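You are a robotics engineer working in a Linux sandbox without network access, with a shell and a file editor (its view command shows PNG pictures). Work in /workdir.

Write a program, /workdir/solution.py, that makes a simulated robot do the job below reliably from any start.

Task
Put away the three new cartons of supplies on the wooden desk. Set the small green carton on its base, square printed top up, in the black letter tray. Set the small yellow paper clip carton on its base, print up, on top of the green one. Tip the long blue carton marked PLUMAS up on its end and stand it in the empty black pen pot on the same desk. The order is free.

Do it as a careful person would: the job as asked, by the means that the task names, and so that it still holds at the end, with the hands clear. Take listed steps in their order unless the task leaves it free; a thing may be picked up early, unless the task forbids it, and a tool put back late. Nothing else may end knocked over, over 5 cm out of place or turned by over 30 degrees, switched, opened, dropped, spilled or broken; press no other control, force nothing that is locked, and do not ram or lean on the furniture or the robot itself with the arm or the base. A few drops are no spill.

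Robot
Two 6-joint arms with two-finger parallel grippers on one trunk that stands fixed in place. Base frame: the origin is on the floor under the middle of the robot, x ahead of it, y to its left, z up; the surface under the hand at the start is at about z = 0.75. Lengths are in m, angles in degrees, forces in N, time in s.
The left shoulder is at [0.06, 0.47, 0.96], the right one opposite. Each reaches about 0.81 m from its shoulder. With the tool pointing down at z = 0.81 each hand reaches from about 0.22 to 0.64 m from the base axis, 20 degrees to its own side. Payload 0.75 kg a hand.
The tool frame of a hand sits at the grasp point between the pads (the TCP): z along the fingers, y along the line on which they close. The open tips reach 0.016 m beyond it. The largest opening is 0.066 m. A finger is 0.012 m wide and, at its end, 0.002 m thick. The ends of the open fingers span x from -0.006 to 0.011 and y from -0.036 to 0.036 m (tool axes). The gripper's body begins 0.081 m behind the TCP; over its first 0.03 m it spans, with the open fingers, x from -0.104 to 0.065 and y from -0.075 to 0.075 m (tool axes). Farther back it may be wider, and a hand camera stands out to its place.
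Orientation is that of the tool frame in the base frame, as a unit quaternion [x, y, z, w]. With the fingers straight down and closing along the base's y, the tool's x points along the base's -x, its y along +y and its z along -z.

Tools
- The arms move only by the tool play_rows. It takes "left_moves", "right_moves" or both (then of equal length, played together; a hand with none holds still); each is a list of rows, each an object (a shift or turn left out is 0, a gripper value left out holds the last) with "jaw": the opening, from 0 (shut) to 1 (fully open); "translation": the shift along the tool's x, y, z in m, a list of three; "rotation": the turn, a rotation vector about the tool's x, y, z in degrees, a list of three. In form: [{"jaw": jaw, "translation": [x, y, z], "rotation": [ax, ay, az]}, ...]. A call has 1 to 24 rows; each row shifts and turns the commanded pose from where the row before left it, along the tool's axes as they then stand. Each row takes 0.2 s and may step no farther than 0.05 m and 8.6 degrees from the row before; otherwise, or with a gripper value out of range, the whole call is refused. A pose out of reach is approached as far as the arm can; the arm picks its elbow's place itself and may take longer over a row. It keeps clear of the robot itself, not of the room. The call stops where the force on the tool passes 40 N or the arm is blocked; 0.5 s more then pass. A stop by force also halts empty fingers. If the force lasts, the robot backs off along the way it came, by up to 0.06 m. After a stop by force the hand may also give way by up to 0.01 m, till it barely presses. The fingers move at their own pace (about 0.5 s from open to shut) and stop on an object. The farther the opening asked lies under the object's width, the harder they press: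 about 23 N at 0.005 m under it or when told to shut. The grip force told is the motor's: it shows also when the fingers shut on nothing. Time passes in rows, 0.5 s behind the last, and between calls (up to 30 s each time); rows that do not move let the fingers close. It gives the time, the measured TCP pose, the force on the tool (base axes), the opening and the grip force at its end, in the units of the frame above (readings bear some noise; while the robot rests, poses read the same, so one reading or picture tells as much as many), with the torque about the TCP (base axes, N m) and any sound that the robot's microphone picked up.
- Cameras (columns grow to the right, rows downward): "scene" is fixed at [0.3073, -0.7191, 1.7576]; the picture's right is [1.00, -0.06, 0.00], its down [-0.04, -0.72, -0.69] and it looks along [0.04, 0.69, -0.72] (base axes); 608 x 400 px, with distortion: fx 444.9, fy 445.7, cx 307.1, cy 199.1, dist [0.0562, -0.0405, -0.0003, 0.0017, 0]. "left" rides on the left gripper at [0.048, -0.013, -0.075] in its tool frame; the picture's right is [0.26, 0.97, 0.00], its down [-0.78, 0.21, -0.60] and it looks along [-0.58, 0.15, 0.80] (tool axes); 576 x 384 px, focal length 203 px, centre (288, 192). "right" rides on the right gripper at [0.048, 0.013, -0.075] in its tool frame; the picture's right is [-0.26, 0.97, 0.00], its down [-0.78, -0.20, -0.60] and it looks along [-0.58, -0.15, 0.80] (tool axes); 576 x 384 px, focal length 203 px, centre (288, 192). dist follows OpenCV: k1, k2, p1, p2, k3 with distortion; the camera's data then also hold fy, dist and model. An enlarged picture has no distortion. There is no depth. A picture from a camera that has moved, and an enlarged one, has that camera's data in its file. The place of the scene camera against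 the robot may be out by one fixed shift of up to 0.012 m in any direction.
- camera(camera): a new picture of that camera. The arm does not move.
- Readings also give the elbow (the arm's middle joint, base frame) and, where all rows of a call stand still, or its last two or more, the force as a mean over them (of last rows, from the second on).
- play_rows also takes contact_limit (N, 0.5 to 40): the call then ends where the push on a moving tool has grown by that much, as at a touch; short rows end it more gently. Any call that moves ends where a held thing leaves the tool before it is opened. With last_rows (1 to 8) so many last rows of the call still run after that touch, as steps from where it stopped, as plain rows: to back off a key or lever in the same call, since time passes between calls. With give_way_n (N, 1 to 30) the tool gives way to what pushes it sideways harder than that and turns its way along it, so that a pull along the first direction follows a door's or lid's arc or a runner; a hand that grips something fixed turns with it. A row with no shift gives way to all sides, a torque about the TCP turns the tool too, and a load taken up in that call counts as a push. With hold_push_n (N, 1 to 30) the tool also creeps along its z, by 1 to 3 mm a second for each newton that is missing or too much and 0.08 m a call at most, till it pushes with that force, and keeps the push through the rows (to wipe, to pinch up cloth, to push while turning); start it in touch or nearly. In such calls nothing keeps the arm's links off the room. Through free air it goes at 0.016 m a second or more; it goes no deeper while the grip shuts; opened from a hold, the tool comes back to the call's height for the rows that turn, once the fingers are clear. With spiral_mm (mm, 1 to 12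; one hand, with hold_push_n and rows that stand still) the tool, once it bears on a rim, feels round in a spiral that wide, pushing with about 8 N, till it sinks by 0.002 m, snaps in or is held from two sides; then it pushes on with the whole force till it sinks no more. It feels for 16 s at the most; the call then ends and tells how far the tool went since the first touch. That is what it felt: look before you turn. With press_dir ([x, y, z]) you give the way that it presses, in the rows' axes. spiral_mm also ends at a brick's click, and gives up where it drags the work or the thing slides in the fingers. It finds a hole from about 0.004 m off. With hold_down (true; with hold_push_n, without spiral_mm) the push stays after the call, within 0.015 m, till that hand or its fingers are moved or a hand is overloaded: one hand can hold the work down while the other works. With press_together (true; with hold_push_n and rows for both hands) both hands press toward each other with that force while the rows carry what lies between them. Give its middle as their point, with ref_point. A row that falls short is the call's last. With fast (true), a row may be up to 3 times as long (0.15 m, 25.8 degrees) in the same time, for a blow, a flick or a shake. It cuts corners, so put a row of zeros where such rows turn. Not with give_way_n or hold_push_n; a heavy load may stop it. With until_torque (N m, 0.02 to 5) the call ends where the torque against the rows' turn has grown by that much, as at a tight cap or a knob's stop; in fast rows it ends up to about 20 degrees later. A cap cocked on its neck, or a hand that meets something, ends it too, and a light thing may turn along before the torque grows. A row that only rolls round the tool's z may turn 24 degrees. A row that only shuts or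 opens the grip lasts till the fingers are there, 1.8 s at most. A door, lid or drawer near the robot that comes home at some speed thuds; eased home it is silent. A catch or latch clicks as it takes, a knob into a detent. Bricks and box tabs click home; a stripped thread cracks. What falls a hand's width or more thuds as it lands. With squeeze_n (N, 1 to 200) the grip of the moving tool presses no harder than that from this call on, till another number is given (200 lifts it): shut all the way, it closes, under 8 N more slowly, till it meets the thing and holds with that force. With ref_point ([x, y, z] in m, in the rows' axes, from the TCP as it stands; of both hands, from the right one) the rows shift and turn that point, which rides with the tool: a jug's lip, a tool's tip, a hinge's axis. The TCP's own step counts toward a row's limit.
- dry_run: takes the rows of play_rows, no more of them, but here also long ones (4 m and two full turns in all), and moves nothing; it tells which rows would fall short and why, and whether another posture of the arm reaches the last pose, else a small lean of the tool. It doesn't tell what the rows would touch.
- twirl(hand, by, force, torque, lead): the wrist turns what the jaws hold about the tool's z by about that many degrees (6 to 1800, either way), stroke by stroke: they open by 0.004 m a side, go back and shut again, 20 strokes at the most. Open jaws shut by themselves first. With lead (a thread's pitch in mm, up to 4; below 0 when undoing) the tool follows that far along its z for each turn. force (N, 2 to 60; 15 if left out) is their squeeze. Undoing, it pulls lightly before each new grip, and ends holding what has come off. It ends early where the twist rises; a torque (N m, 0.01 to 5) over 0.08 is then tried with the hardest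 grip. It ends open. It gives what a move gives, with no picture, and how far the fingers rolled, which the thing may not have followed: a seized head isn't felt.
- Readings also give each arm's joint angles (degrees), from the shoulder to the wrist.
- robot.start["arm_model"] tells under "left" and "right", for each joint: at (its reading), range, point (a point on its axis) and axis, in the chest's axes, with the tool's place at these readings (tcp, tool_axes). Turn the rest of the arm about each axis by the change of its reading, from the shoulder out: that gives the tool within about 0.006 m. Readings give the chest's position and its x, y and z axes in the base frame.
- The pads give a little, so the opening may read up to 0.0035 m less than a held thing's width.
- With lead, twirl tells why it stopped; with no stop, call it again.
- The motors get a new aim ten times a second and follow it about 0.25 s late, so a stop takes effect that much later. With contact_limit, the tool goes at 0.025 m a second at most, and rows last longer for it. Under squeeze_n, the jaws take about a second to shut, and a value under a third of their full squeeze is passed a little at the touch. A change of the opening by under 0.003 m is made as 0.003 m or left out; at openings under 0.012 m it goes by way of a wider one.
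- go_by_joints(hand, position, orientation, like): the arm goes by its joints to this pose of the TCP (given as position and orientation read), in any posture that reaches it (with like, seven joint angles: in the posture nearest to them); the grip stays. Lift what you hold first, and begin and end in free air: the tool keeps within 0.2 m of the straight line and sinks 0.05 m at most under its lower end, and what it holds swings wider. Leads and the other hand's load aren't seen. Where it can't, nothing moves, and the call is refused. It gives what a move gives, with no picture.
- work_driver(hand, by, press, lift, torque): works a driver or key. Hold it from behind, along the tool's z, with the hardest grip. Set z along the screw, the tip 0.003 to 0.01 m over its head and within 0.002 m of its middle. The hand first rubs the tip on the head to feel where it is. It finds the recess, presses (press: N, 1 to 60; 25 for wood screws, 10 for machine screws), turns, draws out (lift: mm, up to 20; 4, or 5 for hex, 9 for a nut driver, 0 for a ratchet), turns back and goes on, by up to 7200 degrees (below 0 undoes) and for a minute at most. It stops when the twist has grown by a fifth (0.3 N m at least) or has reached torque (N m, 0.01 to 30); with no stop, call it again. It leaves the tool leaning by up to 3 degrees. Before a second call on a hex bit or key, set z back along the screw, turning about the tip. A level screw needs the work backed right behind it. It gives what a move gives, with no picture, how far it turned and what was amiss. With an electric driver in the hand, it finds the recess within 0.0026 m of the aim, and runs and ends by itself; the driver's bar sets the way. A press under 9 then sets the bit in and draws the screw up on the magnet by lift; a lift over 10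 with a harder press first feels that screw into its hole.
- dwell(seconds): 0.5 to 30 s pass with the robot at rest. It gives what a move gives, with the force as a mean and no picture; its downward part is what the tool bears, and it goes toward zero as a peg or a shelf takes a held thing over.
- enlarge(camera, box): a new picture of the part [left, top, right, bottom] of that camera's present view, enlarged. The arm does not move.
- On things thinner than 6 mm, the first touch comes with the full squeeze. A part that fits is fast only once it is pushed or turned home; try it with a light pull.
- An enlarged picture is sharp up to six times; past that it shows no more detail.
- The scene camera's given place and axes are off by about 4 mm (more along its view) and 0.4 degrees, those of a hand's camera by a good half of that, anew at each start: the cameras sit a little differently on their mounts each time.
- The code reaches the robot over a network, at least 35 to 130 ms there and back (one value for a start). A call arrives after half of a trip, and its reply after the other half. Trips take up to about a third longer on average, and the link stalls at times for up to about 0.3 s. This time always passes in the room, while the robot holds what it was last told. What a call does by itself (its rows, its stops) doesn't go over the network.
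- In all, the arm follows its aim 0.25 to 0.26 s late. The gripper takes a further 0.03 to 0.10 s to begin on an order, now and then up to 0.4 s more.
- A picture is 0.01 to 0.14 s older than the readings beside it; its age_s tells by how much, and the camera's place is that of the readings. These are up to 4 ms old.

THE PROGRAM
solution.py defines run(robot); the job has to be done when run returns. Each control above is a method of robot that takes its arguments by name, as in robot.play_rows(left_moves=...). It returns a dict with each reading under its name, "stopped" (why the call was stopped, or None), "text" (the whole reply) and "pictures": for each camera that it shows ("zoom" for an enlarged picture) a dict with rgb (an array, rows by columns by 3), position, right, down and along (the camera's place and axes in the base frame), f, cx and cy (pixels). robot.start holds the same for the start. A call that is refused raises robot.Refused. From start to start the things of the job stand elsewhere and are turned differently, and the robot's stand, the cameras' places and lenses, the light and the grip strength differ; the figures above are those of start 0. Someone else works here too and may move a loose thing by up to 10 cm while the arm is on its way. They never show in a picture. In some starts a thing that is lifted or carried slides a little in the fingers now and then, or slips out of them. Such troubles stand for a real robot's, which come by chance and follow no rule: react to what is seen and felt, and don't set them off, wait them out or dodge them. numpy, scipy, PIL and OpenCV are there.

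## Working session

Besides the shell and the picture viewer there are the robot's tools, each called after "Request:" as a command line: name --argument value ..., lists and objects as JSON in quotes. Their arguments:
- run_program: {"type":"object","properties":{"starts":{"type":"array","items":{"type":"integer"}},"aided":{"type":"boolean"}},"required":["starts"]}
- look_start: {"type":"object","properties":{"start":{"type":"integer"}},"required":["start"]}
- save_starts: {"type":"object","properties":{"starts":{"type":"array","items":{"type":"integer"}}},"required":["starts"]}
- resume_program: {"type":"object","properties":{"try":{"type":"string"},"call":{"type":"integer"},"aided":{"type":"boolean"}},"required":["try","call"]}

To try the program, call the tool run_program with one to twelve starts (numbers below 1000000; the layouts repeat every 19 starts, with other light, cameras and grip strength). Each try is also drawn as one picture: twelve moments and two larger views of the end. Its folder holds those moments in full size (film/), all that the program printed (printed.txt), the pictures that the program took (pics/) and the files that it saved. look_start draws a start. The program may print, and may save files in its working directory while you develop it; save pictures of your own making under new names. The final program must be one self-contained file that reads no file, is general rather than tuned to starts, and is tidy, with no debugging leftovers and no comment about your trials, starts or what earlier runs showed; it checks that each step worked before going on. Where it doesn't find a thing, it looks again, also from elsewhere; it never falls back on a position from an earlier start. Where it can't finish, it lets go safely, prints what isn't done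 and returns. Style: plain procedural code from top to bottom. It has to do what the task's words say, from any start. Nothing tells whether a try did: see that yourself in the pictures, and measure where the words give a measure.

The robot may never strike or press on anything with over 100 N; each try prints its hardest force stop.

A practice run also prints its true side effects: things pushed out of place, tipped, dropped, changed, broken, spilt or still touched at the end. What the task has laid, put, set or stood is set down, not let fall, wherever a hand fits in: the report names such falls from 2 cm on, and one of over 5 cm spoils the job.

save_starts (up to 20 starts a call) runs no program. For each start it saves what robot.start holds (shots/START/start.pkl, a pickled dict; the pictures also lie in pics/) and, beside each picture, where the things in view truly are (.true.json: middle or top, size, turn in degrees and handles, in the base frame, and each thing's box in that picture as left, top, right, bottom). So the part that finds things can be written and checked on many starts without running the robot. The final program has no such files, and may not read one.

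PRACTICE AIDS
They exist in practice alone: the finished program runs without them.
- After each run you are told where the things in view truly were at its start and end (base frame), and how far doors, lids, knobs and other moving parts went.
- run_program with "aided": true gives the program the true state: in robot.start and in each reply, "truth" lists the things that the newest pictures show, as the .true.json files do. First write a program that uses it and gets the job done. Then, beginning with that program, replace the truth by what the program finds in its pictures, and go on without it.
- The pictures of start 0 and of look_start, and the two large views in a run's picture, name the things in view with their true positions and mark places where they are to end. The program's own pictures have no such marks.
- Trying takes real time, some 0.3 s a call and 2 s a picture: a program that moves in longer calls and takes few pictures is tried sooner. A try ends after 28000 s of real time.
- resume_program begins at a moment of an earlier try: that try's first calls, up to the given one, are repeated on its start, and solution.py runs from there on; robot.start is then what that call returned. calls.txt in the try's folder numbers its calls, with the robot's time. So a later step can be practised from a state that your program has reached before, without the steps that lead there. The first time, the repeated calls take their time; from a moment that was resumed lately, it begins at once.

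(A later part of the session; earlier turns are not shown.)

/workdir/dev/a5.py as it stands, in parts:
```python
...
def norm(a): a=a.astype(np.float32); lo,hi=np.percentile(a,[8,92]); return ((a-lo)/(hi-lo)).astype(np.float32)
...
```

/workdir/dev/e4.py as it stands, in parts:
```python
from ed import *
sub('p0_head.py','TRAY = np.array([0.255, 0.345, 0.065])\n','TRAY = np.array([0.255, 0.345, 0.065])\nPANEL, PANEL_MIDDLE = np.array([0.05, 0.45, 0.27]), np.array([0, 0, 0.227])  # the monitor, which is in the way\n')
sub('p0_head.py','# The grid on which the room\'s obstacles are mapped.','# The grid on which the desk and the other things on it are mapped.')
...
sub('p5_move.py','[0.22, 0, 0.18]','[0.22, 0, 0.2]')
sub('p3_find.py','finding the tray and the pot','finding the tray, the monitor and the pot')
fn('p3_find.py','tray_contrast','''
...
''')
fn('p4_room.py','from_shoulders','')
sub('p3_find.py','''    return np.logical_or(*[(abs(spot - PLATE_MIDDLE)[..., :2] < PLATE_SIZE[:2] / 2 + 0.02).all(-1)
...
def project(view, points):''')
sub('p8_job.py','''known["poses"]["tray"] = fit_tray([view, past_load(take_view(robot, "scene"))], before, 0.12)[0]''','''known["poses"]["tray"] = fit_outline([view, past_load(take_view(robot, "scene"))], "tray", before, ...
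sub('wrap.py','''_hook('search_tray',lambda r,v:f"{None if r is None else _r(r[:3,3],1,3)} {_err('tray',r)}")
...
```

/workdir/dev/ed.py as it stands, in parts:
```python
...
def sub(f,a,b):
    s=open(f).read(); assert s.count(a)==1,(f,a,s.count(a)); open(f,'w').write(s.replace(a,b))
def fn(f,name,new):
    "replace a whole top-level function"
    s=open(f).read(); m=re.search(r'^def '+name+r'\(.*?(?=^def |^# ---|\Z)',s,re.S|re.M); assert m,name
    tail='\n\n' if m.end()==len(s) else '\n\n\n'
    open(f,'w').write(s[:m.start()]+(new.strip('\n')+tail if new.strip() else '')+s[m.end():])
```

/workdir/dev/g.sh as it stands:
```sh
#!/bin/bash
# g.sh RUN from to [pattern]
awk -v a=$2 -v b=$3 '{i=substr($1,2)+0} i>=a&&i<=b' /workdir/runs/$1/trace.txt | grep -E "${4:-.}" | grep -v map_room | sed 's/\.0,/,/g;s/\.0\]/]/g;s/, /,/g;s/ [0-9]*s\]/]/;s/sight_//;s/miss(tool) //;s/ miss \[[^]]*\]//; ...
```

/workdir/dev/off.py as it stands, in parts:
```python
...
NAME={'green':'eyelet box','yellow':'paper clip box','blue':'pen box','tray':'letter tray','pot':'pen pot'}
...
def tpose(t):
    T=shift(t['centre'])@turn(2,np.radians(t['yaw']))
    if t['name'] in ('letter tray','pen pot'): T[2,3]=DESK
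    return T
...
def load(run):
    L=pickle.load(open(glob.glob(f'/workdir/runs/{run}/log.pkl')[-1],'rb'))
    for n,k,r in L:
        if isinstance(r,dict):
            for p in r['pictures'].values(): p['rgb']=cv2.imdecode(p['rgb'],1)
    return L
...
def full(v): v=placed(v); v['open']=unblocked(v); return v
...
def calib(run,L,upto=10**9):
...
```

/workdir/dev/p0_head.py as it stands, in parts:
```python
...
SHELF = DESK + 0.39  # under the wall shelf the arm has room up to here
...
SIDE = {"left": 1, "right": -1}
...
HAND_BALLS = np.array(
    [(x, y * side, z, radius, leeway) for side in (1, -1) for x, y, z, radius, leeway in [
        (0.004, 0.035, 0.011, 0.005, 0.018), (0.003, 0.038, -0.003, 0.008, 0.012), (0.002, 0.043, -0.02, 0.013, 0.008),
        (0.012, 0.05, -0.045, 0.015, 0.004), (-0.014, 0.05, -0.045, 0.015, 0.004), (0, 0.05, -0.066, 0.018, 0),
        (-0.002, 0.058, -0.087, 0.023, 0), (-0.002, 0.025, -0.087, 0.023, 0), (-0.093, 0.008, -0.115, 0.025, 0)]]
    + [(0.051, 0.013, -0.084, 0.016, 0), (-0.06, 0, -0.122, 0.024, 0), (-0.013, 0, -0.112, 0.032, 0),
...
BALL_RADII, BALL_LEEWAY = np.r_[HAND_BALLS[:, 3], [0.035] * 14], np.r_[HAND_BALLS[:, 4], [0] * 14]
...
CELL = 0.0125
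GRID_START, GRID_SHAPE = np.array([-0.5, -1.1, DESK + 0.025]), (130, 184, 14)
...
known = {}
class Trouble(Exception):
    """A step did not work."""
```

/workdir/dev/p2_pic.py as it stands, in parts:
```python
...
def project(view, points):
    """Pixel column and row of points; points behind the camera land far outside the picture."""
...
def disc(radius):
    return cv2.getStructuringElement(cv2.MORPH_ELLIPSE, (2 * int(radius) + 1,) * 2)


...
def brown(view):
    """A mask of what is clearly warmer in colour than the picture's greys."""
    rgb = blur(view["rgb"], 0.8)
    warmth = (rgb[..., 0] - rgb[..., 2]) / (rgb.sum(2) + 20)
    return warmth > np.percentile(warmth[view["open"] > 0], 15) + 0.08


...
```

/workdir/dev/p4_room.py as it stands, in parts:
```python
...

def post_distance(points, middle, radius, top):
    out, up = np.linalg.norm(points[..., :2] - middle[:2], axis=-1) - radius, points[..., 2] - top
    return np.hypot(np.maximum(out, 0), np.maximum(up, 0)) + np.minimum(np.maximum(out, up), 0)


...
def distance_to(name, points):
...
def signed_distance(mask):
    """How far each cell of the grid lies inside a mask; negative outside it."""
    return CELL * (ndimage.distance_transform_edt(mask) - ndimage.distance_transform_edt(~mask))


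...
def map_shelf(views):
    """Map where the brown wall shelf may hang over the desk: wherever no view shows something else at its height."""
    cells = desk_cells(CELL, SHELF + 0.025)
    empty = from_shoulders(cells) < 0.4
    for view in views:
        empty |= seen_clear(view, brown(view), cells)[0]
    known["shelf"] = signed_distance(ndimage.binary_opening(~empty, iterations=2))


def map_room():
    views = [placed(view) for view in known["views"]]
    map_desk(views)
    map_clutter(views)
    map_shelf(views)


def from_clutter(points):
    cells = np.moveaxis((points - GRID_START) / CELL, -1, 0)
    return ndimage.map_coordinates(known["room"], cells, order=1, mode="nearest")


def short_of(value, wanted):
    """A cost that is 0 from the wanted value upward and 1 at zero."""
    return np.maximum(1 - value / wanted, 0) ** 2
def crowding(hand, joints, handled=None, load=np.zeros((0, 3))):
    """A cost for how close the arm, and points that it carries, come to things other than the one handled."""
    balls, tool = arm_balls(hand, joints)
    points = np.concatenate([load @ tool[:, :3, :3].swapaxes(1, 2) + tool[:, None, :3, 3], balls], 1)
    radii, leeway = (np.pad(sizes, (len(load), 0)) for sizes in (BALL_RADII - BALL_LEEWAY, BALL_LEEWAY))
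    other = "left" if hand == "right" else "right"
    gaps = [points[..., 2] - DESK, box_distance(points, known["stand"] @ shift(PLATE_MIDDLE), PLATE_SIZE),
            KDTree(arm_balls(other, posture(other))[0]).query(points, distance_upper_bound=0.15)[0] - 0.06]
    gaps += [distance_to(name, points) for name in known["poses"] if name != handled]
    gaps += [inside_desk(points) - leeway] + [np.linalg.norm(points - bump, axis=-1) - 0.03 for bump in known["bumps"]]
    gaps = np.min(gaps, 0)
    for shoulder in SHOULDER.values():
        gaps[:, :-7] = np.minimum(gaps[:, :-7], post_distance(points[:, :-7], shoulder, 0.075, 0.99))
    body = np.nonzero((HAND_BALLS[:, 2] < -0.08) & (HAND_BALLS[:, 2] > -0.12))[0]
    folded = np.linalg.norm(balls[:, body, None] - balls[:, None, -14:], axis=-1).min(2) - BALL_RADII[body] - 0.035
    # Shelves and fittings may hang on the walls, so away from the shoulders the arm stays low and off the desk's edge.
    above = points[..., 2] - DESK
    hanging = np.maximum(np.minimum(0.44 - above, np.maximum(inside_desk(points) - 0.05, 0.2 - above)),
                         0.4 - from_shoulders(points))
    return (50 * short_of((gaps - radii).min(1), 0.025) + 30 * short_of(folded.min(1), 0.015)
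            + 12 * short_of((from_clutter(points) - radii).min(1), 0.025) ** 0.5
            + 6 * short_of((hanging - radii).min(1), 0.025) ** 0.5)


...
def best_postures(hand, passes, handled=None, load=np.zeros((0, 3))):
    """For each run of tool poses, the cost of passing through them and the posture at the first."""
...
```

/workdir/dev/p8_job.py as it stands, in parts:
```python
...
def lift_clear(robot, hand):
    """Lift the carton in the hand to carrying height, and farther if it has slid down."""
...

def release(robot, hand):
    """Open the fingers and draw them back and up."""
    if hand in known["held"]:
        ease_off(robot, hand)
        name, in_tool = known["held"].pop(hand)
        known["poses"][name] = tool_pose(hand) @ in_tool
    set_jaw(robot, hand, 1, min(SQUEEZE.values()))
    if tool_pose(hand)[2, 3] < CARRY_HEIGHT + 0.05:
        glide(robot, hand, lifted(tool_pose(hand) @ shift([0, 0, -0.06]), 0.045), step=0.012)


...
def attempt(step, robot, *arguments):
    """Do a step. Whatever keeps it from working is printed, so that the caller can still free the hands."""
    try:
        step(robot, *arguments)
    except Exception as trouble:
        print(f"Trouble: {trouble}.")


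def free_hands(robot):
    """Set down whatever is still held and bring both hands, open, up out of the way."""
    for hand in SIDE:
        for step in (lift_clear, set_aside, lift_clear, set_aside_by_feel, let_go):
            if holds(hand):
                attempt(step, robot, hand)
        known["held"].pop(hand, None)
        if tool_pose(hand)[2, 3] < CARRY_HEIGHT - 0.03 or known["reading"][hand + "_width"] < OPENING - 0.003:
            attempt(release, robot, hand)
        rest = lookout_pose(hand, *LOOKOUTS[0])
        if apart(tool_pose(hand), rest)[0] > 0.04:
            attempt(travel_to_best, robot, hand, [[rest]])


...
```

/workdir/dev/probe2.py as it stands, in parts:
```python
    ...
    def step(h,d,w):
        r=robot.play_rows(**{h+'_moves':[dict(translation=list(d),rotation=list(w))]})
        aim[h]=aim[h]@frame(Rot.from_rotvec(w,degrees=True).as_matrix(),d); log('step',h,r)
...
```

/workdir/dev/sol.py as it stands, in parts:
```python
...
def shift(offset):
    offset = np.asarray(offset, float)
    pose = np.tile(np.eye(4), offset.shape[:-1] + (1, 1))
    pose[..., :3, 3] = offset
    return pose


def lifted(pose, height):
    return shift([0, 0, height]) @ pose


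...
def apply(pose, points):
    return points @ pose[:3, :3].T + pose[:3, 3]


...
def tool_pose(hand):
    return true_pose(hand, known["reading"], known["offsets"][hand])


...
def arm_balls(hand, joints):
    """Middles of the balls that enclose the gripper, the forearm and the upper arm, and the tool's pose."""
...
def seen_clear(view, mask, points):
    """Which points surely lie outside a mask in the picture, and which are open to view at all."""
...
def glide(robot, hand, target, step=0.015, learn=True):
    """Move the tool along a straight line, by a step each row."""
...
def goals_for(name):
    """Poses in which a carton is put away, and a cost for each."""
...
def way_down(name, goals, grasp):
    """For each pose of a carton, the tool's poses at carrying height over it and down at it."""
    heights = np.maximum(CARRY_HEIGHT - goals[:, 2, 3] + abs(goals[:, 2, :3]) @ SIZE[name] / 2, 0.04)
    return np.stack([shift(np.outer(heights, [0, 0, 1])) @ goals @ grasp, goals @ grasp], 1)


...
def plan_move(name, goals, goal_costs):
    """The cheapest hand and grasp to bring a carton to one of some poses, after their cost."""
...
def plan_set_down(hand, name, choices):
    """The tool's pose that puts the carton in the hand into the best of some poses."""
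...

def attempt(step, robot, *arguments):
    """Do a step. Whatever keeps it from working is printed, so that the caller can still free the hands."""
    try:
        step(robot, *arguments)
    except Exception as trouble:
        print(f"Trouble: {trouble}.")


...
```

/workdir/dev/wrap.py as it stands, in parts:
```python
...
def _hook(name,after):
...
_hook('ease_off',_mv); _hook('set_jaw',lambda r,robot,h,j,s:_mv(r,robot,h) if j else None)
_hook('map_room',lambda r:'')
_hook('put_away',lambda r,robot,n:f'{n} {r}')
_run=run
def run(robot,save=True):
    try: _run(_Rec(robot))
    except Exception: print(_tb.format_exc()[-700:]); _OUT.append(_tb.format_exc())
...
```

View /workdir/m.png

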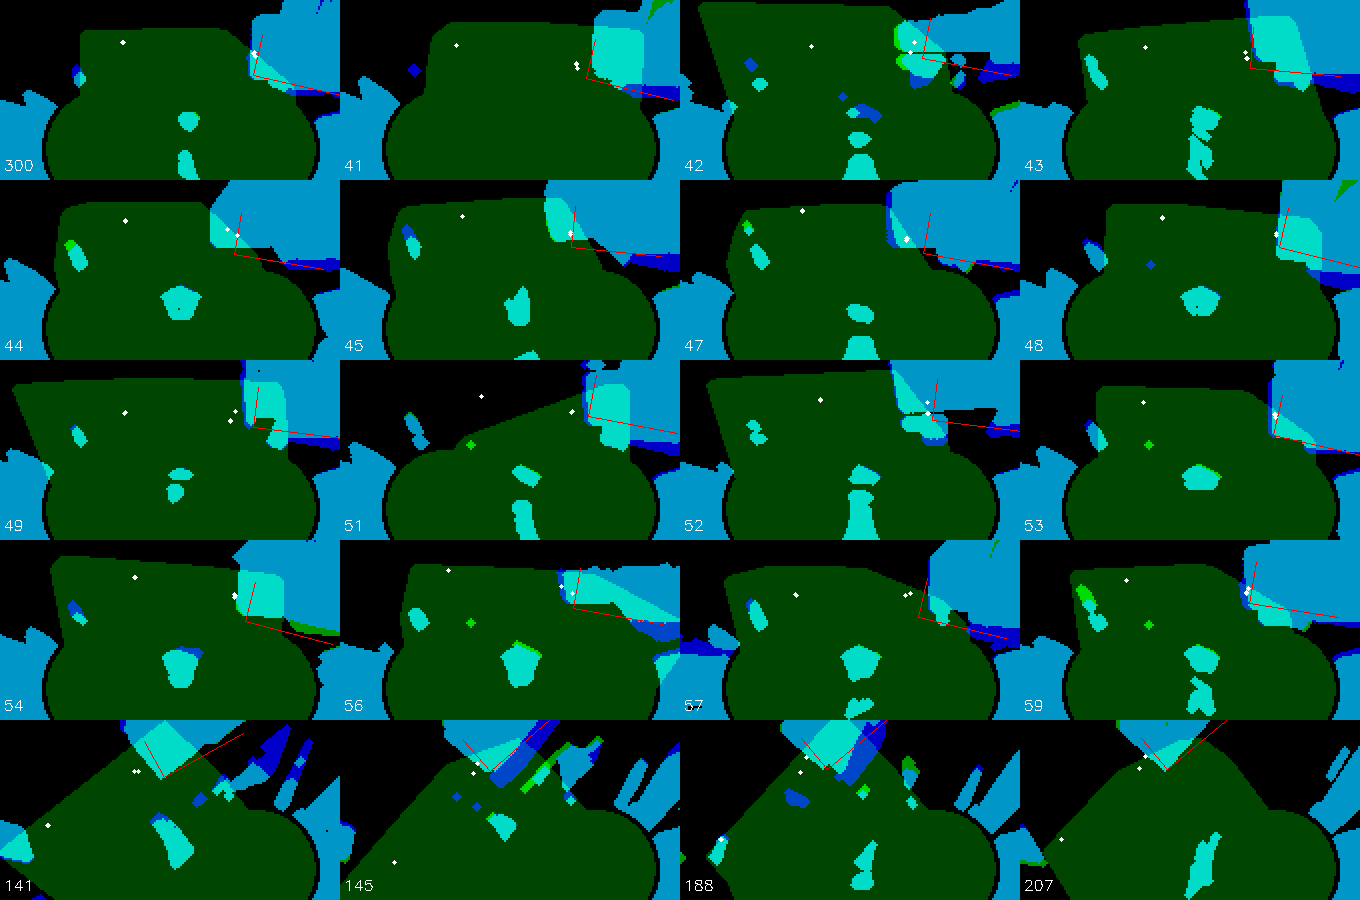

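```bash
cd /workdir/dev && cat > t27.py <<'EOF'
from off import *
ims=[]
for run in ('015_start42','016_start52','016_start57'):
    L=load(run); V=calib(run,L,40); T=V[-1][2]['truth']; N=tpose(T['notepad'])
    W=[full(v) for i,n,v in V if n=='camera' and i<27]
    g=np.mgrid[.29:.5:.02,-.8:-.45:.04,0:1].reshape(3,-1).T+[0,0,SHELF+.025-.754]; pts=apply(N,g)
    C_=[seen_clear(v,brown(v),pts[None])[0][0] for v in W]; print(run,[(v['camera'][0],int(c.sum())) for v,c in zip(W,C_)])
    for j in np.argsort([-c.sum() for c in C_])[:2]:
        v=W[j]; im=v['rgb'].copy(); m=np.uint8(brown(v)&(v['open']>0)); im[cv2.morphologyEx(m,cv2.MORPH_GRADIENT,disc(1))>0]=(255,0,0)
        for u,c in zip(project(v,pts),C_[j]): cv2.circle(im,np.round(u).astype(int).tolist(),1,(0,0,255) if c else (0,255,0),-1)
        ims.append(cv2.resize(im[...,::-1],(450,300),interpolation=cv2.INTER_AREA))
cv2.imwrite('../m.png',np.hstack([np.vstack(ims[i:i+2]) for i in range(0,6,2)]))
EOF
python3 t27.py
```

```text
015_start42 [('s', 22), ('l', 0), ('r', 0), ('s', 22), ('l', 0), ('r', 2), ('s', 22), ('l', 0), ('r', 0), ('r', 0)]
016_start52 [('s', 25), ('l', 0), ('r', 0), ('s', 25), ('l', 0), ('r', 0), ('s', 25), ('l', 0), ('r', 0), ('r', 0)]
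016_start57 [('s', 15), ('l', 0), ('r', 0), ('s', 15), ('l', 0), ('r', 4), ('s', 15), ('l', 0), ('r', 6), ('r', 0)]
```

View /workdir/m.png

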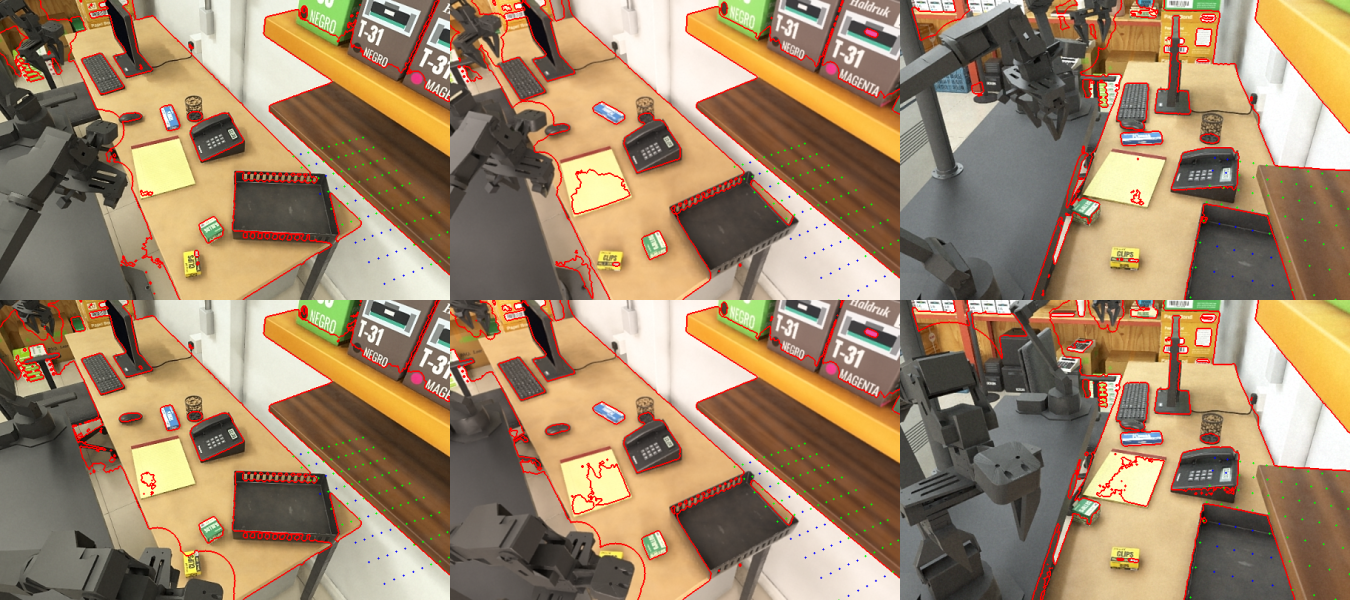

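```bash
cd /workdir/dev && python3 - <<'EOF'
from ed import *
sub('p4_room.py','''    known["shelf"] = signed_distance(ndimage.binary_opening(~empty, iterations=2))
''','''    parts = ndimage.label(ndimage.binary_opening(~empty, iterations=2))[0]
    shelf = (parts > 0) & np.isin(parts, parts[cells[..., 0] > 0.75])
    known["shelf"] = signed_distance(shelf) if shelf.any() else -np.ones(shelf.shape)
''')
sub('p4_room.py','''def from_clutter(points):
    cells = np.moveaxis((points - GRID_START) / CELL, -1, 0)
    return ndimage.map_coordinates(known["room"], cells, order=1, mode="nearest")
''','''def from_clutter(points):
    return look_up(known["room"], points)


def from_shelf(points):
    return corner_distance(-look_up(known["shelf"], points), SHELF - points[..., 2])
''')
fn('p4_room.py','post_distance','''def corner_distance(first, second):
    """The distance to a body, given how far a point lies outside two of its faces that are at right angles."""
    return np.hypot(np.maximum(first, 0), np.maximum(second, 0)) + np.minimum(np.maximum(first, second), 0)


def post_distance(points, middle, radius, top):
    return corner_distance(np.linalg.norm(points[..., :2] - middle[:2], axis=-1) - radius, points[..., 2] - top)
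''')
fn('p3_find.py','inside_desk','''def look_up(grid, points):
    """The values of a flat or solid map at some points."""
    cells = np.moveaxis((points - GRID_START) / CELL, -1, 0)
    return ndimage.map_coordinates(grid, cells[:grid.ndim], order=1, mode="nearest")


def inside_desk(points):
    """How far points lie inside the desk's outline, seen from above."""
    return look_up(known["desk"], points)
''')
sub('p4_room.py','''    gaps += [distance_to(name, points) for name in known["poses"] if name != handled]
''','''    gaps += [distance_to(name, points) for name in known["poses"] if name != handled] + [from_shelf(points)]
''')
sub('p4_room.py','# Shelves and fittings may hang on the walls, so','# Fittings may stand out from the walls, so')
sub('p8_job.py','''        glide(robot, hand, lifted(tool_pose(hand) @ shift([0, 0, -0.06]), 0.045), step=0.012)
''','''        drawn_back = tool_pose(hand) @ shift([0, 0, -0.06])
        glide(robot, hand, lifted(drawn_back, 0.045 - 0.022 * abs(drawn_back[2, 2])), step=0.012)
''')
sub('p8_job.py','''            release(robot, hand)
            return
    lift_clear(robot, hand)
''','''            attempt(release, robot, hand)
    if hand in known["held"]:
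        lift_clear(robot, hand)
''')
EOF
python3 build.py wrap.py; python3 lint.py; cat > t30.py <<'EOF'
from off import *
import sys
for run in sys.argv[1:]:
    L=load(run); V=calib(run,L,40); T={**V[-1][2]['truth'],**V[0][2]['truth']}
    known['views']+=[full(v) for i,n,v in V if n=='camera' and i<30]; known['reading']=[v for i,n,v in V if n=='enlarge'][0]['reading']
    for n in NAME: known['poses'][n]=tpose(T[NAME[n]])
    map_room(); o=f"{int(run[9:])%19:2d}"
    for sh in (-np.ones(GRID_SHAPE[:2]),known['shelf']):
        known['shelf']=sh; known['poses']['green']=tpose(T[NAME['green']]); o+=' |'
        for n in ('green','yellow'):
            c,h,g=plan_move(n,*goals_for(n)); known['held']={h:(n,np.linalg.inv(g))}; P=plan_set_down(h,n,goals_for(n)); known['held']={}
            w=way_down(n,(P@np.linalg.inv(g))[None],g); q=best_postures(h,w,n)[1][0]; B=arm_balls(h,q)[0]; B2=apply(P,HAND_BALLS[:,:3]*[1,-SIDE[h],1])
            o+=f" {n[0]}{h[0]} {c:.0f} t{np.degrees(np.arccos(-P[2,2])):.0f} s{min((from_shelf(B)-BALL_RADII).min()*1000,99):.0f} w{(distance_to('tray',B2)-HAND_BALLS[:,3]).min()*1000:.0f}"
            if n=='green': known['poses'][n]=P@np.linalg.inv(g)
    print(o,flush=True)
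EOF
(python3 t30.py 023_start300 015_start{41,42,43,44,45,47,48,49,58} > /tmp/a.txt & python3 t30.py 016_start{51,52,54,56,57,59} 021_start{141,145,188,207} > /tmp/b.txt; wait); cat /tmp/a.txt /tmp/b.txt | sort -n
```

```text
unused run
set_down uses later ['attempt']
attempt UNDEFINED ['trouble', 'arguments']
1871 lines
 0 | gr 13 t24 s99 w30 yr 3 t24 s99 w64 | gr 13 t24 s70 w30 yr 3 t24 s73 w64
 1 | gr 4 t24 s99 w38 yr 6 t24 s99 w42 | gr 4 t24 s47 w38 yr 6 t24 s67 w42
 2 | gr 4 t24 s99 w21 yr 4 t24 s99 w51 | gr 5 t16 s30 w19 yr 5 t24 s46 w38
 3 | gr 1 t8 s99 w63 yr 2 t24 s99 w62 | gr 1 t8 s64 w63 yr 2 t8 s64 w74
 4 | gr 5 t24 s99 w24 yr 2 t24 s99 w39 | gr 5 t24 s82 w24 yr 2 t24 s82 w39
 5 | gr 3 t16 s99 w25 yr 2 t24 s99 w47 | gr 3 t16 s40 w25 yr 2 t24 s47 w47
 6 | gr 4 t24 s99 w51 yr 2 t24 s99 w64 | gr 5 t24 s22 w24 yr 2 t24 s23 w39
 7 | gr 2 t24 s99 w30 yr 2 t24 s99 w57 | gr 2 t24 s40 w30 yr 2 t24 s41 w57
 8 | gl 3 t16 s99 w22 yl 10 t24 s99 w45 | gl 3 t16 s99 w22 yl 10 t24 s99 w45
 9 | gr 2 t16 s99 w39 yr 7 t32 s99 w27 | gr 2 t16 s27 w25 yr 7 t32 s83 w22
10 | gr 4 t24 s99 w30 yr 2 t24 s99 w41 | gr 6 t16 s24 w23 yr 2 t24 s43 w41
11 | gr 2 t16 s99 w23 yr 2 t16 s99 w61 | gr 2 t16 s34 w23 yr 2 t16 s35 w61
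12 | gl 5 t24 s99 w24 yl 1 t24 s99 w39 | gl 5 t24 s99 w24 yl 1 t24 s99 w39
13 | gr 3 t16 s99 w28 yr 2 t16 s99 w63 | gr 3 t16 s49 w28 yr 2 t16 s50 w63
14 | gr 4 t16 s99 w30 yr 2 t16 s99 w47 | gr 4 t16 s56 w30 yr 2 t16 s56 w47
15 | gr 5 t40 s99 w35 yr 3 t24 s99 w62 | gr 5 t40 s30 w35 yr 4 t32 s54 w26
16 | gr 7 t8 s99 w63 yr 2 t8 s99 w74 | gr 9 t24 s36 w30 yr 2 t24 s37 w57
17 | gl 10 t24 s99 w23 yl 2 t32 s99 w29 | gl 10 t24 s99 w23 yl 2 t32 s99 w29
17 | gl 27 t24 s99 w23 yl 20 t24 s99 w29 | gl 27 t24 s99 w23 yl 20 t24 s99 w29
18 | gr 6 t24 s99 w23 yr 2 t24 s99 w37 | gr 6 t24 s37 w23 yr 2 t24 s38 w37
```

```bash
cd /workdir/dev && python3 - <<'EOF'
from ed import *
a='''def attempt(step, robot, *arguments):
    """Do a step. Whatever keeps it from working is printed, so that the caller can still free the hands."""
    try:
        step(robot, *arguments)
    except Exception as trouble:
        print(f"Trouble: {trouble}.")
'''
sub('p8_job.py',a+'\n\n','')
sub('p0_head.py','''    """A step did not work."""
''','''    """A step did not work."""


'''+a)
EOF
python3 build.py wrap.py; python3 lint.py; awk 'length>120' sol.py; sed -i "/ob\['shelf'\]/d" clear.py; python3 - <<'EOF'
s=open('/workdir/dev/wrap.py').read()
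s=s.replace("_hook('map_room',lambda r:'')","""_hook('map_room',lambda r:'')
def _sh(r,robot,h,path,learn=True):
    g=(from_shelf(arm_balls(h,np.array(path))[0])-BALL_RADII).min()
    return f"SHELF {g*1000:.0f}" if g<.02 else None
_hook('follow',_sh)""")
open('/workdir/dev/wrap.py','w').write(s)
EOF
python3 build.py wrap.py; mkdir -p bak6; cp p?_*.py bak6/
```

```text
unused run
attempt UNDEFINED ['arguments', 'trouble']
1871 lines
```

Request:
run_program --starts '[300,224,225,234,237,238,243,230]' --aided true

```text
start 300: the program ran to its end; ended at 276 s after 175 calls; force stops 0; side effects: none; picture: runs/024_start300/film.png
truly, at the start (base frame, m): eyelet box middle [0.265, -0.219, 0.77], turned 114.0 degrees; letter tray middle [0.635, -0.462, 0.782], turned 136.0 degrees; paper clip box middle [0.349, -0.486, 0.763], turned 101.0 degrees; pen box middle [0.573, 0.385, 0.762], turned 13.0 degrees; pen pot middle [0.73, 0.363, 0.799], turned 105.0 degrees; notepad middle [0.358, 0.038, 0.754], turned -13.0 degrees; desk phone zero key middle [0.569, 0.002, 0.788], slid to -0.0 (shut 0.0, open 0.002); desk phone nine key middle [0.583, -0.022, 0.794], slid to -0.0 (shut 0.0, open 0.002); handset middle [0.625, 0.09, 0.816], turned -102.0 degrees; desk phone middle [0.617, 0.026, 0.793], turned -103.0 degrees
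truly, at the end (base frame, m): eyelet box middle [0.657, -0.411, 0.774], turned -59.0 degrees; letter tray middle [0.635, -0.462, 0.783], turned 136.0 degrees; paper clip box middle [0.659, -0.407, 0.807], turned 138.0 degrees; pen box middle [0.73, 0.365, 0.831], turned -59.0 degrees; pen pot middle [0.73, 0.363, 0.799], turned 105.0 degrees; computer mouse middle [0.354, 0.389, 0.769], turned -101.0 degrees; print computer middle [0.48, 0.754, 0.931], turned -93.0 degrees
truly, parts that move: desk phone zero key slides from 0 (shut) to 2 (open) mm: -0 at the start, -0 to -0 on the way, -0 at the end; desk phone nine key slides from 0 (shut) to 2 (open) mm: -0 at the start, -0 to -0 on the way, -0 at the end; print computer print key slides from 0 (shut) to 3 (open) mm: -0 at the start, -0 to -0 on the way, -0 at the end

start 224: the program ran to its end; ended at 244 s after 141 calls; force stops 0; side effects: none; picture: runs/024_start224/film.png
truly, at the start (base frame, m): eyelet box middle [0.265, -0.219, 0.77], turned 114.0 degrees; letter tray middle [0.635, -0.462, 0.782], turned 136.0 degrees; paper clip box middle [0.349, -0.486, 0.763], turned 101.0 degrees; pen box middle [0.573, 0.385, 0.762], turned 13.0 degrees; pen pot middle [0.73, 0.362, 0.799], turned 105.0 degrees; notepad middle [0.358, 0.038, 0.754], turned -13.0 degrees; desk phone zero key middle [0.569, 0.001, 0.788], slid to -0.0 (shut 0.0, open 0.002); desk phone nine key middle [0.583, -0.022, 0.794], slid to -0.0 (shut 0.0, open 0.002); handset middle [0.625, 0.09, 0.816], turned -102.0 degrees; desk phone middle [0.617, 0.026, 0.793], turned -103.0 degrees
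truly, at the end (base frame, m): eyelet box middle [0.637, -0.44, 0.774], turned 135.0 degrees; letter tray middle [0.635, -0.462, 0.783], turned 136.0 degrees; paper clip box middle [0.638, -0.439, 0.807], turned 135.0 degrees; pen box middle [0.73, 0.363, 0.831], turned -56.0 degrees; pen pot middle [0.73, 0.362, 0.799], turned 105.0 degrees; print computer middle [0.48, 0.753, 0.931], turned -93.0 degrees
truly, parts that move: desk phone zero key slides from 0 (shut) to 2 (open) mm: -0 at the start, -0 to -0 on the way, -0 at the end; desk phone nine key slides from 0 (shut) to 2 (open) mm: -0 at the start, -0 to -0 on the way, -0 at the end; print computer print key slides from 0 (shut) to 3 (open) mm: -0 at the start, -0 to -0 on the way, -0 at the end; print computer power switch turns from 0 (shut) to 50 (open) degrees: -0 at the start, -0 to -0 on the way, -0 at the end

start 225: the program ran to its end; ended at 234 s after 140 calls; force stops 0; side effects: none; picture: runs/024_start225/film.png
truly, at the start (base frame, m): eyelet box middle [0.272, -0.145, 0.77], turned -133.0 degrees; letter tray middle [0.64, -0.332, 0.782], turned 101.0 degrees; paper clip box middle [0.374, -0.381, 0.763], turned -30.0 degrees; pen box middle [0.504, 0.423, 0.762], turned -54.0 degrees; pen pot middle [0.763, 0.29, 0.799], turned 133.0 degrees; notepad middle [0.334, 0.094, 0.754], turned -15.0 degrees; desk phone zero key middle [0.543, 0.049, 0.788], slid to -0.0 (shut 0.0, open 0.002); desk phone nine key middle [0.557, 0.025, 0.794], slid to -0.0 (shut 0.0, open 0.002); handset middle [0.603, 0.136, 0.816], turned -105.0 degrees; desk phone middle [0.593, 0.073, 0.793], turned -105.0 degrees
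truly, at the end (base frame, m): eyelet box middle [0.649, -0.337, 0.774], turned -19.0 degrees; letter tray middle [0.64, -0.332, 0.783], turned 101.0 degrees; paper clip box middle [0.654, -0.339, 0.807], turned -18.0 degrees; pen box middle [0.768, 0.292, 0.831], turned 110.0 degrees; pen pot middle [0.763, 0.29, 0.799], turned 133.0 degrees; computer mouse middle [0.343, 0.444, 0.769], turned -103.0 degrees
truly, parts that move: desk phone zero key slides from 0 (shut) to 2 (open) mm: -0 at the start, -0 to -0 on the way, -0 at the end; desk phone nine key slides from 0 (shut) to 2 (open) mm: -0 at the start, -0 to -0 on the way, -0 at the end; print computer print key slides from 0 (shut) to 3 (open) mm: -0 at the start, -0 to -0 on the way, -0 at the end

start 234: the program ran to its end; ended at 237 s after 138 calls; force stops 0; side effects: none; picture: runs/024_start234/film.png
truly, at the start (base frame, m): eyelet box middle [0.26, -0.245, 0.77], turned 136.0 degrees; letter tray middle [0.685, -0.287, 0.782], turned 137.0 degrees; paper clip box middle [0.352, -0.286, 0.763], turned 82.0 degrees; pen box middle [0.562, 0.331, 0.762], turned 156.0 degrees; pen pot middle [0.738, 0.349, 0.799], turned 134.0 degrees; notepad middle [0.339, 0.144, 0.754], turned -10.0 degrees; desk phone zero key middle [0.551, 0.116, 0.788], slid to -0.0 (shut 0.0, open 0.002); desk phone nine key middle [0.566, 0.093, 0.794], slid to -0.0 (shut 0.0, open 0.002); handset middle [0.603, 0.207, 0.816], turned -100.0 degrees
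truly, at the end (base frame, m): eyelet box middle [0.675, -0.268, 0.774], turned 31.0 degrees; letter tray middle [0.685, -0.287, 0.783], turned 137.0 degrees; paper clip box middle [0.676, -0.266, 0.807], turned 32.0 degrees; pen box middle [0.74, 0.347, 0.831], turned 157.0 degrees; pen pot middle [0.738, 0.349, 0.799], turned 134.0 degrees; computer mouse middle [0.32, 0.494, 0.769], turned -98.0 degrees
truly, parts that move: desk phone zero key slides from 0 (shut) to 2 (open) mm: -0 at the start, -0 to -0 on the way, -0 at the end; desk phone nine key slides from 0 (shut) to 2 (open) mm: -0 at the start, -0 to -0 on the way, -0 at the end

start 237: the program ran to its end; ended at 258 s after 162 calls; force stops 0; side effects: none; picture: runs/024_start237/film.png
truly, at the start (base frame, m): eyelet box middle [0.318, -0.256, 0.77], turned 31.0 degrees; letter tray middle [0.618, -0.28, 0.782], turned -109.0 degrees; paper clip box middle [0.235, -0.363, 0.763], turned -54.0 degrees; pen box middle [0.593, 0.299, 0.762], turned -65.0 degrees; pen pot middle [0.803, 0.371, 0.799], turned -16.0 degrees; notepad middle [0.34, 0.09, 0.754], turned -10.0 degrees; desk phone zero key middle [0.552, 0.064, 0.788], slid to -0.0 (shut 0.0, open 0.002); desk phone nine key middle [0.568, 0.041, 0.794], slid to -0.0 (shut 0.0, open 0.002); handset middle [0.604, 0.155, 0.816], turned -99.0 degrees; desk phone middle [0.6, 0.092, 0.793], turned -100.0 degrees
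truly, at the end (base frame, m): eyelet box middle [0.596, -0.27, 0.774], turned 69.0 degrees; letter tray middle [0.618, -0.28, 0.783], turned -109.0 degrees; paper clip box middle [0.596, -0.273, 0.807], turned -110.0 degrees; pen box middle [0.802, 0.369, 0.831], turned 176.0 degrees; pen pot middle [0.803, 0.371, 0.799], turned -16.0 degrees
truly, parts that move: desk phone zero key slides from 0 (shut) to 2 (open) mm: -0 at the start, -0 to -0 on the way, -0 at the end; desk phone nine key slides from 0 (shut) to 2 (open) mm: -0 at the start, -0 to -0 on the way, -0 at the end
Trouble: the right arm was stopped: stopped in row 6 (right hand): the held thing left the tool; the commanded pose is now the measured one.

start 238: the program ran to its end; ended at 269 s after 165 calls; force stops 0; side effects: none; picture: runs/024_start238/film.png
truly, at the start (base frame, m): eyelet box middle [0.247, -0.292, 0.77], turned 53.0 degrees; letter tray middle [0.647, -0.465, 0.782], turned -75.0 degrees; paper clip box middle [0.353, -0.433, 0.763], turned 108.0 degrees; pen box middle [0.586, 0.285, 0.762], turned 113.0 degrees; pen pot middle [0.758, 0.243, 0.799], turned 105.0 degrees; notepad middle [0.412, 0.005, 0.754], turned -14.0 degrees; desk phone zero key middle [0.622, -0.038, 0.788], slid to -0.0 (shut 0.0, open 0.002); desk phone nine key middle [0.635, -0.063, 0.794], slid to -0.0 (shut 0.0, open 0.002); handset middle [0.68, 0.048, 0.816], turned -104.0 degrees
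truly, at the end (base frame, m): eyelet box middle [0.616, -0.453, 0.774], turned 105.0 degrees; letter tray middle [0.647, -0.465, 0.783], turned -75.0 degrees; paper clip box middle [0.617, -0.452, 0.807], turned 106.0 degrees; pen box middle [0.765, 0.242, 0.831], turned -72.0 degrees; pen pot middle [0.758, 0.243, 0.799], turned 105.0 degrees; print computer middle [0.514, 0.719, 0.931], turned -94.0 degrees; computer mouse middle [0.419, 0.355, 0.769], turned -102.0 degrees
truly, parts that move: desk phone zero key slides from 0 (shut) to 2 (open) mm: -0 at the start, -0 to -0 on the way, -0 at the end; desk phone nine key slides from 0 (shut) to 2 (open) mm: -0 at the start, -0 to -0 on the way, -0 at the end; print computer print key slides from 0 (shut) to 3 (open) mm: -0 at the start, -0 to -0 on the way, -0 at the end
Trouble: the right arm was stopped: stopped in row 8 (right hand): the held thing left the tool; the commanded pose is now the measured one.

start 243: the program ran to its end; ended at 228 s after 135 calls; force stops 0; side effects: none; picture: runs/024_start243/film.png
truly, at the start (base frame, m): eyelet box middle [0.265, -0.219, 0.77], turned 114.0 degrees; letter tray middle [0.635, -0.462, 0.782], turned 136.0 degrees; paper clip box middle [0.349, -0.486, 0.763], turned 101.0 degrees; pen box middle [0.573, 0.385, 0.762], turned 13.0 degrees; pen pot middle [0.73, 0.362, 0.799], turned 105.0 degrees; notepad middle [0.358, 0.038, 0.754], turned -13.0 degrees; desk phone zero key middle [0.569, 0.001, 0.788], slid to -0.0 (shut 0.0, open 0.002); desk phone nine key middle [0.583, -0.022, 0.794], slid to -0.0 (shut 0.0, open 0.002); handset middle [0.625, 0.09, 0.816], turned -102.0 degrees; computer mouse middle [0.354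, 0.389, 0.769], turned -101.0 degrees; desk phone middle [0.617, 0.026, 0.793], turned -103.0 degrees
truly, at the end (base frame, m): eyelet box middle [0.631, -0.44, 0.774], turned -134.0 degrees; letter tray middle [0.635, -0.462, 0.783], turned 136.0 degrees; paper clip box middle [0.631, -0.44, 0.807], turned 136.0 degrees; pen box middle [0.731, 0.363, 0.831], turned -58.0 degrees; pen pot middle [0.73, 0.362, 0.799], turned 105.0 degrees; computer mouse middle [0.354, 0.389, 0.769], turned -101.0 degrees; print computer middle [0.48, 0.753, 0.931], turned -93.0 degrees
truly, parts that move: desk phone zero key slides from 0 (shut) to 2 (open) mm: -0 at the start, -0 to -0 on the way, -0 at the end; desk phone nine key slides from 0 (shut) to 2 (open) mm: -0 at the start, -0 to -0 on the way, -0 at the end; print computer print key slides from 0 (shut) to 3 (open) mm: -0 at the start, -0 to -0 on the way, -0 at the end

start 230: the program ran to its end; ended at 228 s after 141 calls; force stops 0; side effects: none; picture: runs/024_start230/film.png
truly, at the start (base frame, m): eyelet box middle [0.383, -0.117, 0.77], turned 15.0 degrees; letter tray middle [0.695, -0.296, 0.782], turned 45.0 degrees; paper clip box middle [0.323, -0.283, 0.763], turned -47.0 degrees; pen box middle [0.421, 0.407, 0.762], turned 175.0 degrees; pen pot middle [0.741, 0.468, 0.799], turned 62.0 degrees; notepad middle [0.398, 0.172, 0.754], turned -9.0 degrees; desk phone zero key middle [0.611, 0.148, 0.788], slid to -0.0 (shut 0.0, open 0.002); desk phone nine key middle [0.627, 0.126, 0.794], slid to -0.0 (shut 0.0, open 0.002); handset middle [0.661, 0.24, 0.816], turned -99.0 degrees; desk phone middle [0.658, 0.176, 0.793], turned -99.0 degrees; computer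 mouse middle [0.372, 0.521, 0.769], turned -97.0 degrees
truly, at the end (base frame, m): eyelet box middle [0.64, -0.252, 0.774], turned 15.0 degrees; letter tray middle [0.695, -0.296, 0.783], turned 45.0 degrees; paper clip box middle [0.641, -0.254, 0.807], turned -165.0 degrees; pen box middle [0.743, 0.467, 0.831], turned 108.0 degrees; pen pot middle [0.741, 0.468, 0.799], turned 62.0 degrees; computer mouse middle [0.372, 0.521, 0.769], turned -97.0 degrees
truly, parts that move: desk phone zero key slides from 0 (shut) to 2 (open) mm: -0 at the start, -0 to -0 on the way, -0 at the end; desk phone nine key slides from 0 (shut) to 2 (open) mm: -0 at the start, -0 to -0 on the way, -0 at the end; print computer print key slides from 0 (shut) to 3 (open) mm: -0 at the start, -0 to -0 on the way, -0 at the end
```

```bash
cd /workdir/dev && grep -H SHELF ../runs/024_*/trace.txt | sed 's/.*start//;s/\/trace.txt//;s/ [0-9]*s\] follow SHELF/]/' | tr '\n' ' '; echo; python3 audit.py '024_*' | cut -c1-260; python3 clear.py '024_*' .02; ./g.sh 024_start300 20 135 'travel|TROUBLE|lower|plan_move|carton' | cut -c1-100 | awk '{printf "%s;", $0} NR%2==0{print ""}' | sed 's/right //g;s/err \[[^]]*\] yaw [-0-9.]*//g' | cut -c1-170
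```

```text
234:[44] 11  234:[48] 14  234:[76] 18  234:[78] 10  234:[80] 9  234:[87] 9  234:[89] 8  
024_start224 30:G [32,35,0] t0 | 31:G [6,7,0] t0 | 32:G [11,12,0] t0 | 56:rel G [0,0,-4] t-2
024_start225 55:rel G [0,0,-2] t-2 | 131:rel B [4,-1,0] t-3
024_start230 31:G [63,-18,0] t0 | 58:rel G [1,0,-2] t0 | 132:rel B [2,1,0] t-1
024_start234 70:grip Y [2,0,0] t0
024_start237 57:rel G [0,0,-3] t0 | 75:STOP [0.249,-0.359,0.763] t0 | 105:G [2,0,0] t0 | 108:rel Y [0,0,-3] t-2
024_start238 38:grip G [2,-2,0] t0 | 69:grip Y [-2,-1,0] t0 | 71:STOP [0.344,-0.435,0.763] t0 | 134:grip B [-2,-1,0] t0 | 156:rel B [2,-1,0] t-2
024_start243 
024_start300 32:G [-14,74,0] t0
024_start224 
024_start225 
024_start230 
024_start234 phone 19@97b0 tray 18@137b9
024_start237 pot 17@154b0
024_start238 pot 18@154b9
024_start243 
024_start300 phone 17@150b17 tray 16@95b0
[23] plan_move green cost 17.7 z [0.64,0,-0.77] x [0.77,0,0.64] ;[24] travel [50,-23,147,-0,35,0] at [0.22,-0.27,0.9] ;
[25] carton green moved 26.9 lk 0.95 tilt 0.3 z 0.7695 ;[26] travel [47,0,125,-4,57,-47] at [0.27,-0.26,0.88] ;
[27] carton green moved 3.1 lk 0.96 tilt 0.3 z 0.7698 ;[28] travel [56,0,126,5,57,47] at [0.21,-0.22,0.88] ;
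[29] carton green moved 0.9 lk 0.96 tilt 0.3 z 0.7700 ;[29] plan_move green cost 4.3 z [0,0.64,-0.77] x [0,0.77,0.64] ;
[29] plan_move green cost 2.8 z [0,0.28,-0.96] x [0,0.96,0.28] ;[30] travel [46,20,105,6,70,18] at [0.29,-0.2,0.85] ;
[31] carton green moved 2.2 lk 0.99 tilt 0.9 z 0.7702 ;[36] carton green moved inf lk 0.96 tilt 0.0 z 0.7700  (1.1s);
[37] plan_move green cost 2.8 z [0,0.28,-0.96] x [0,0.96,0.28] ;[38] travel [54,30,89,9,75,28] at [0.28,-0.12,0.85] ;
[39] carton green moved 16.7 lk 0.99 tilt 0.3 z 0.7704 ;[41] carton green moved 1.5 lk 0.98 tilt 0.4 z 0.7713  ;
[43] carton green moved 0.5 lk 0.98 tilt 0.2 z 0.7716  ;[45] carton green moved 0.6 lk 0.98 tilt 0.2 z 0.7720  ;
[61] lower_till_touch True at -13.9 ;[64] plan_move green cost 4.3 z [0,0.53,-0.85] x [0,0.85,0.53] ;
[65] travel [49,38,82,13,89,22] at [0.29,-0.14,0.84] ;[66] carton green moved 3.3 lk 0.97 tilt 0.4 z 0.7707 ;
[68] carton green moved 0.9 lk 0.99 tilt 0.2 z 0.7710  ;[70] carton green moved 0.6 lk 0.99 tilt 0.2 z 0.7715  ;
[72] carton green moved 0.8 lk 0.98 tilt 0.2 z 0.7718  ;[79] travel [0,35,76,23,45,136] at [0.65,-0.41,0.89] ;
[88] lower_till_touch True at 2.7 ;[92] carton green moved 1.6 lk 0.99 tilt 0.9 z 0.7762  ;
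[96] travel [5,-37,106,-0,90,0] at [0.28,-0.45,1.16] ;[96] plan_move yellow cost 3.9 z [-0.53,0,-0.85] x [-0.85,0,0.53] ;
[98] travel [25,7,136,-40,53,-46] at [0.33,-0.46,0.84] ;[99] carton yellow moved 29.4 lk 0.98 tilt 2.6 z 0.7642 ;
[101] carton yellow moved 0.5 lk 0.98 tilt 2.1 z 0.7642  ;[103] carton yellow moved 0.4 lk 0.98 tilt 1.9 z 0.7638  ;
[105] carton yellow moved 0.3 lk 0.98 tilt 1.5 z 0.7637  ;[110] travel [9,22,94,-18,56,-120] at [0.53,-0.45,0.89] ;
[111] carton green moved 3.6 lk 0.94 tilt 0.8 z 0.7740  ;[112] travel [16,42,64,-32,61,-110] at [0.65,-0.4,0.89] ;
[120] lower_till_touch True at -0.4 ;[124] carton yellow moved 3.4 lk 0.98 tilt 2.3 z 0.8104  ;
[126] travel [5,-37,106,-0,90,0] at [0.28,-0.45,1.16] ;[126] plan_move blue cost 4.7 left z [0.28,0,-0.96] x [-0.96,0,-0.28] ;
[128] travel left [10,12,112,0,36,-0] at [0.49,0.39,0.88] ;[129] carton left blue moved 7.7 lk 0.96 tilt 0.3 z 0.7617 ;
[130] travel left [14,37,69,4,77,49] at [0.55,0.33,0.88] ;[131] carton left blue moved 4.1 lk 0.96 tilt 0.9 z 0.7620 ;
[132] travel left [7,40,59,-4,84,-47] at [0.58,0.42,0.9] ;[133] carton left blue moved 1.8 lk 0.98 tilt 0.7 z 0.7623 ;
[133] plan_move blue cost 4.7 left z [0.28,0,-0.96] x [-0.96,0,-0.28] ;[134] travel left [13,40,58,-0,78,3] at [0.6,0.35,0.92] ;
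```

```bash
cd /workdir/dev && python3 build.py final && python3 lint.py; awk 'length>120' sol.py; cmp sol.py ../solution.py && cp sol.py final_v3.py; echo ok
```

```text
unused run
attempt UNDEFINED ['arguments', 'trouble']
1871 lines
ok
```

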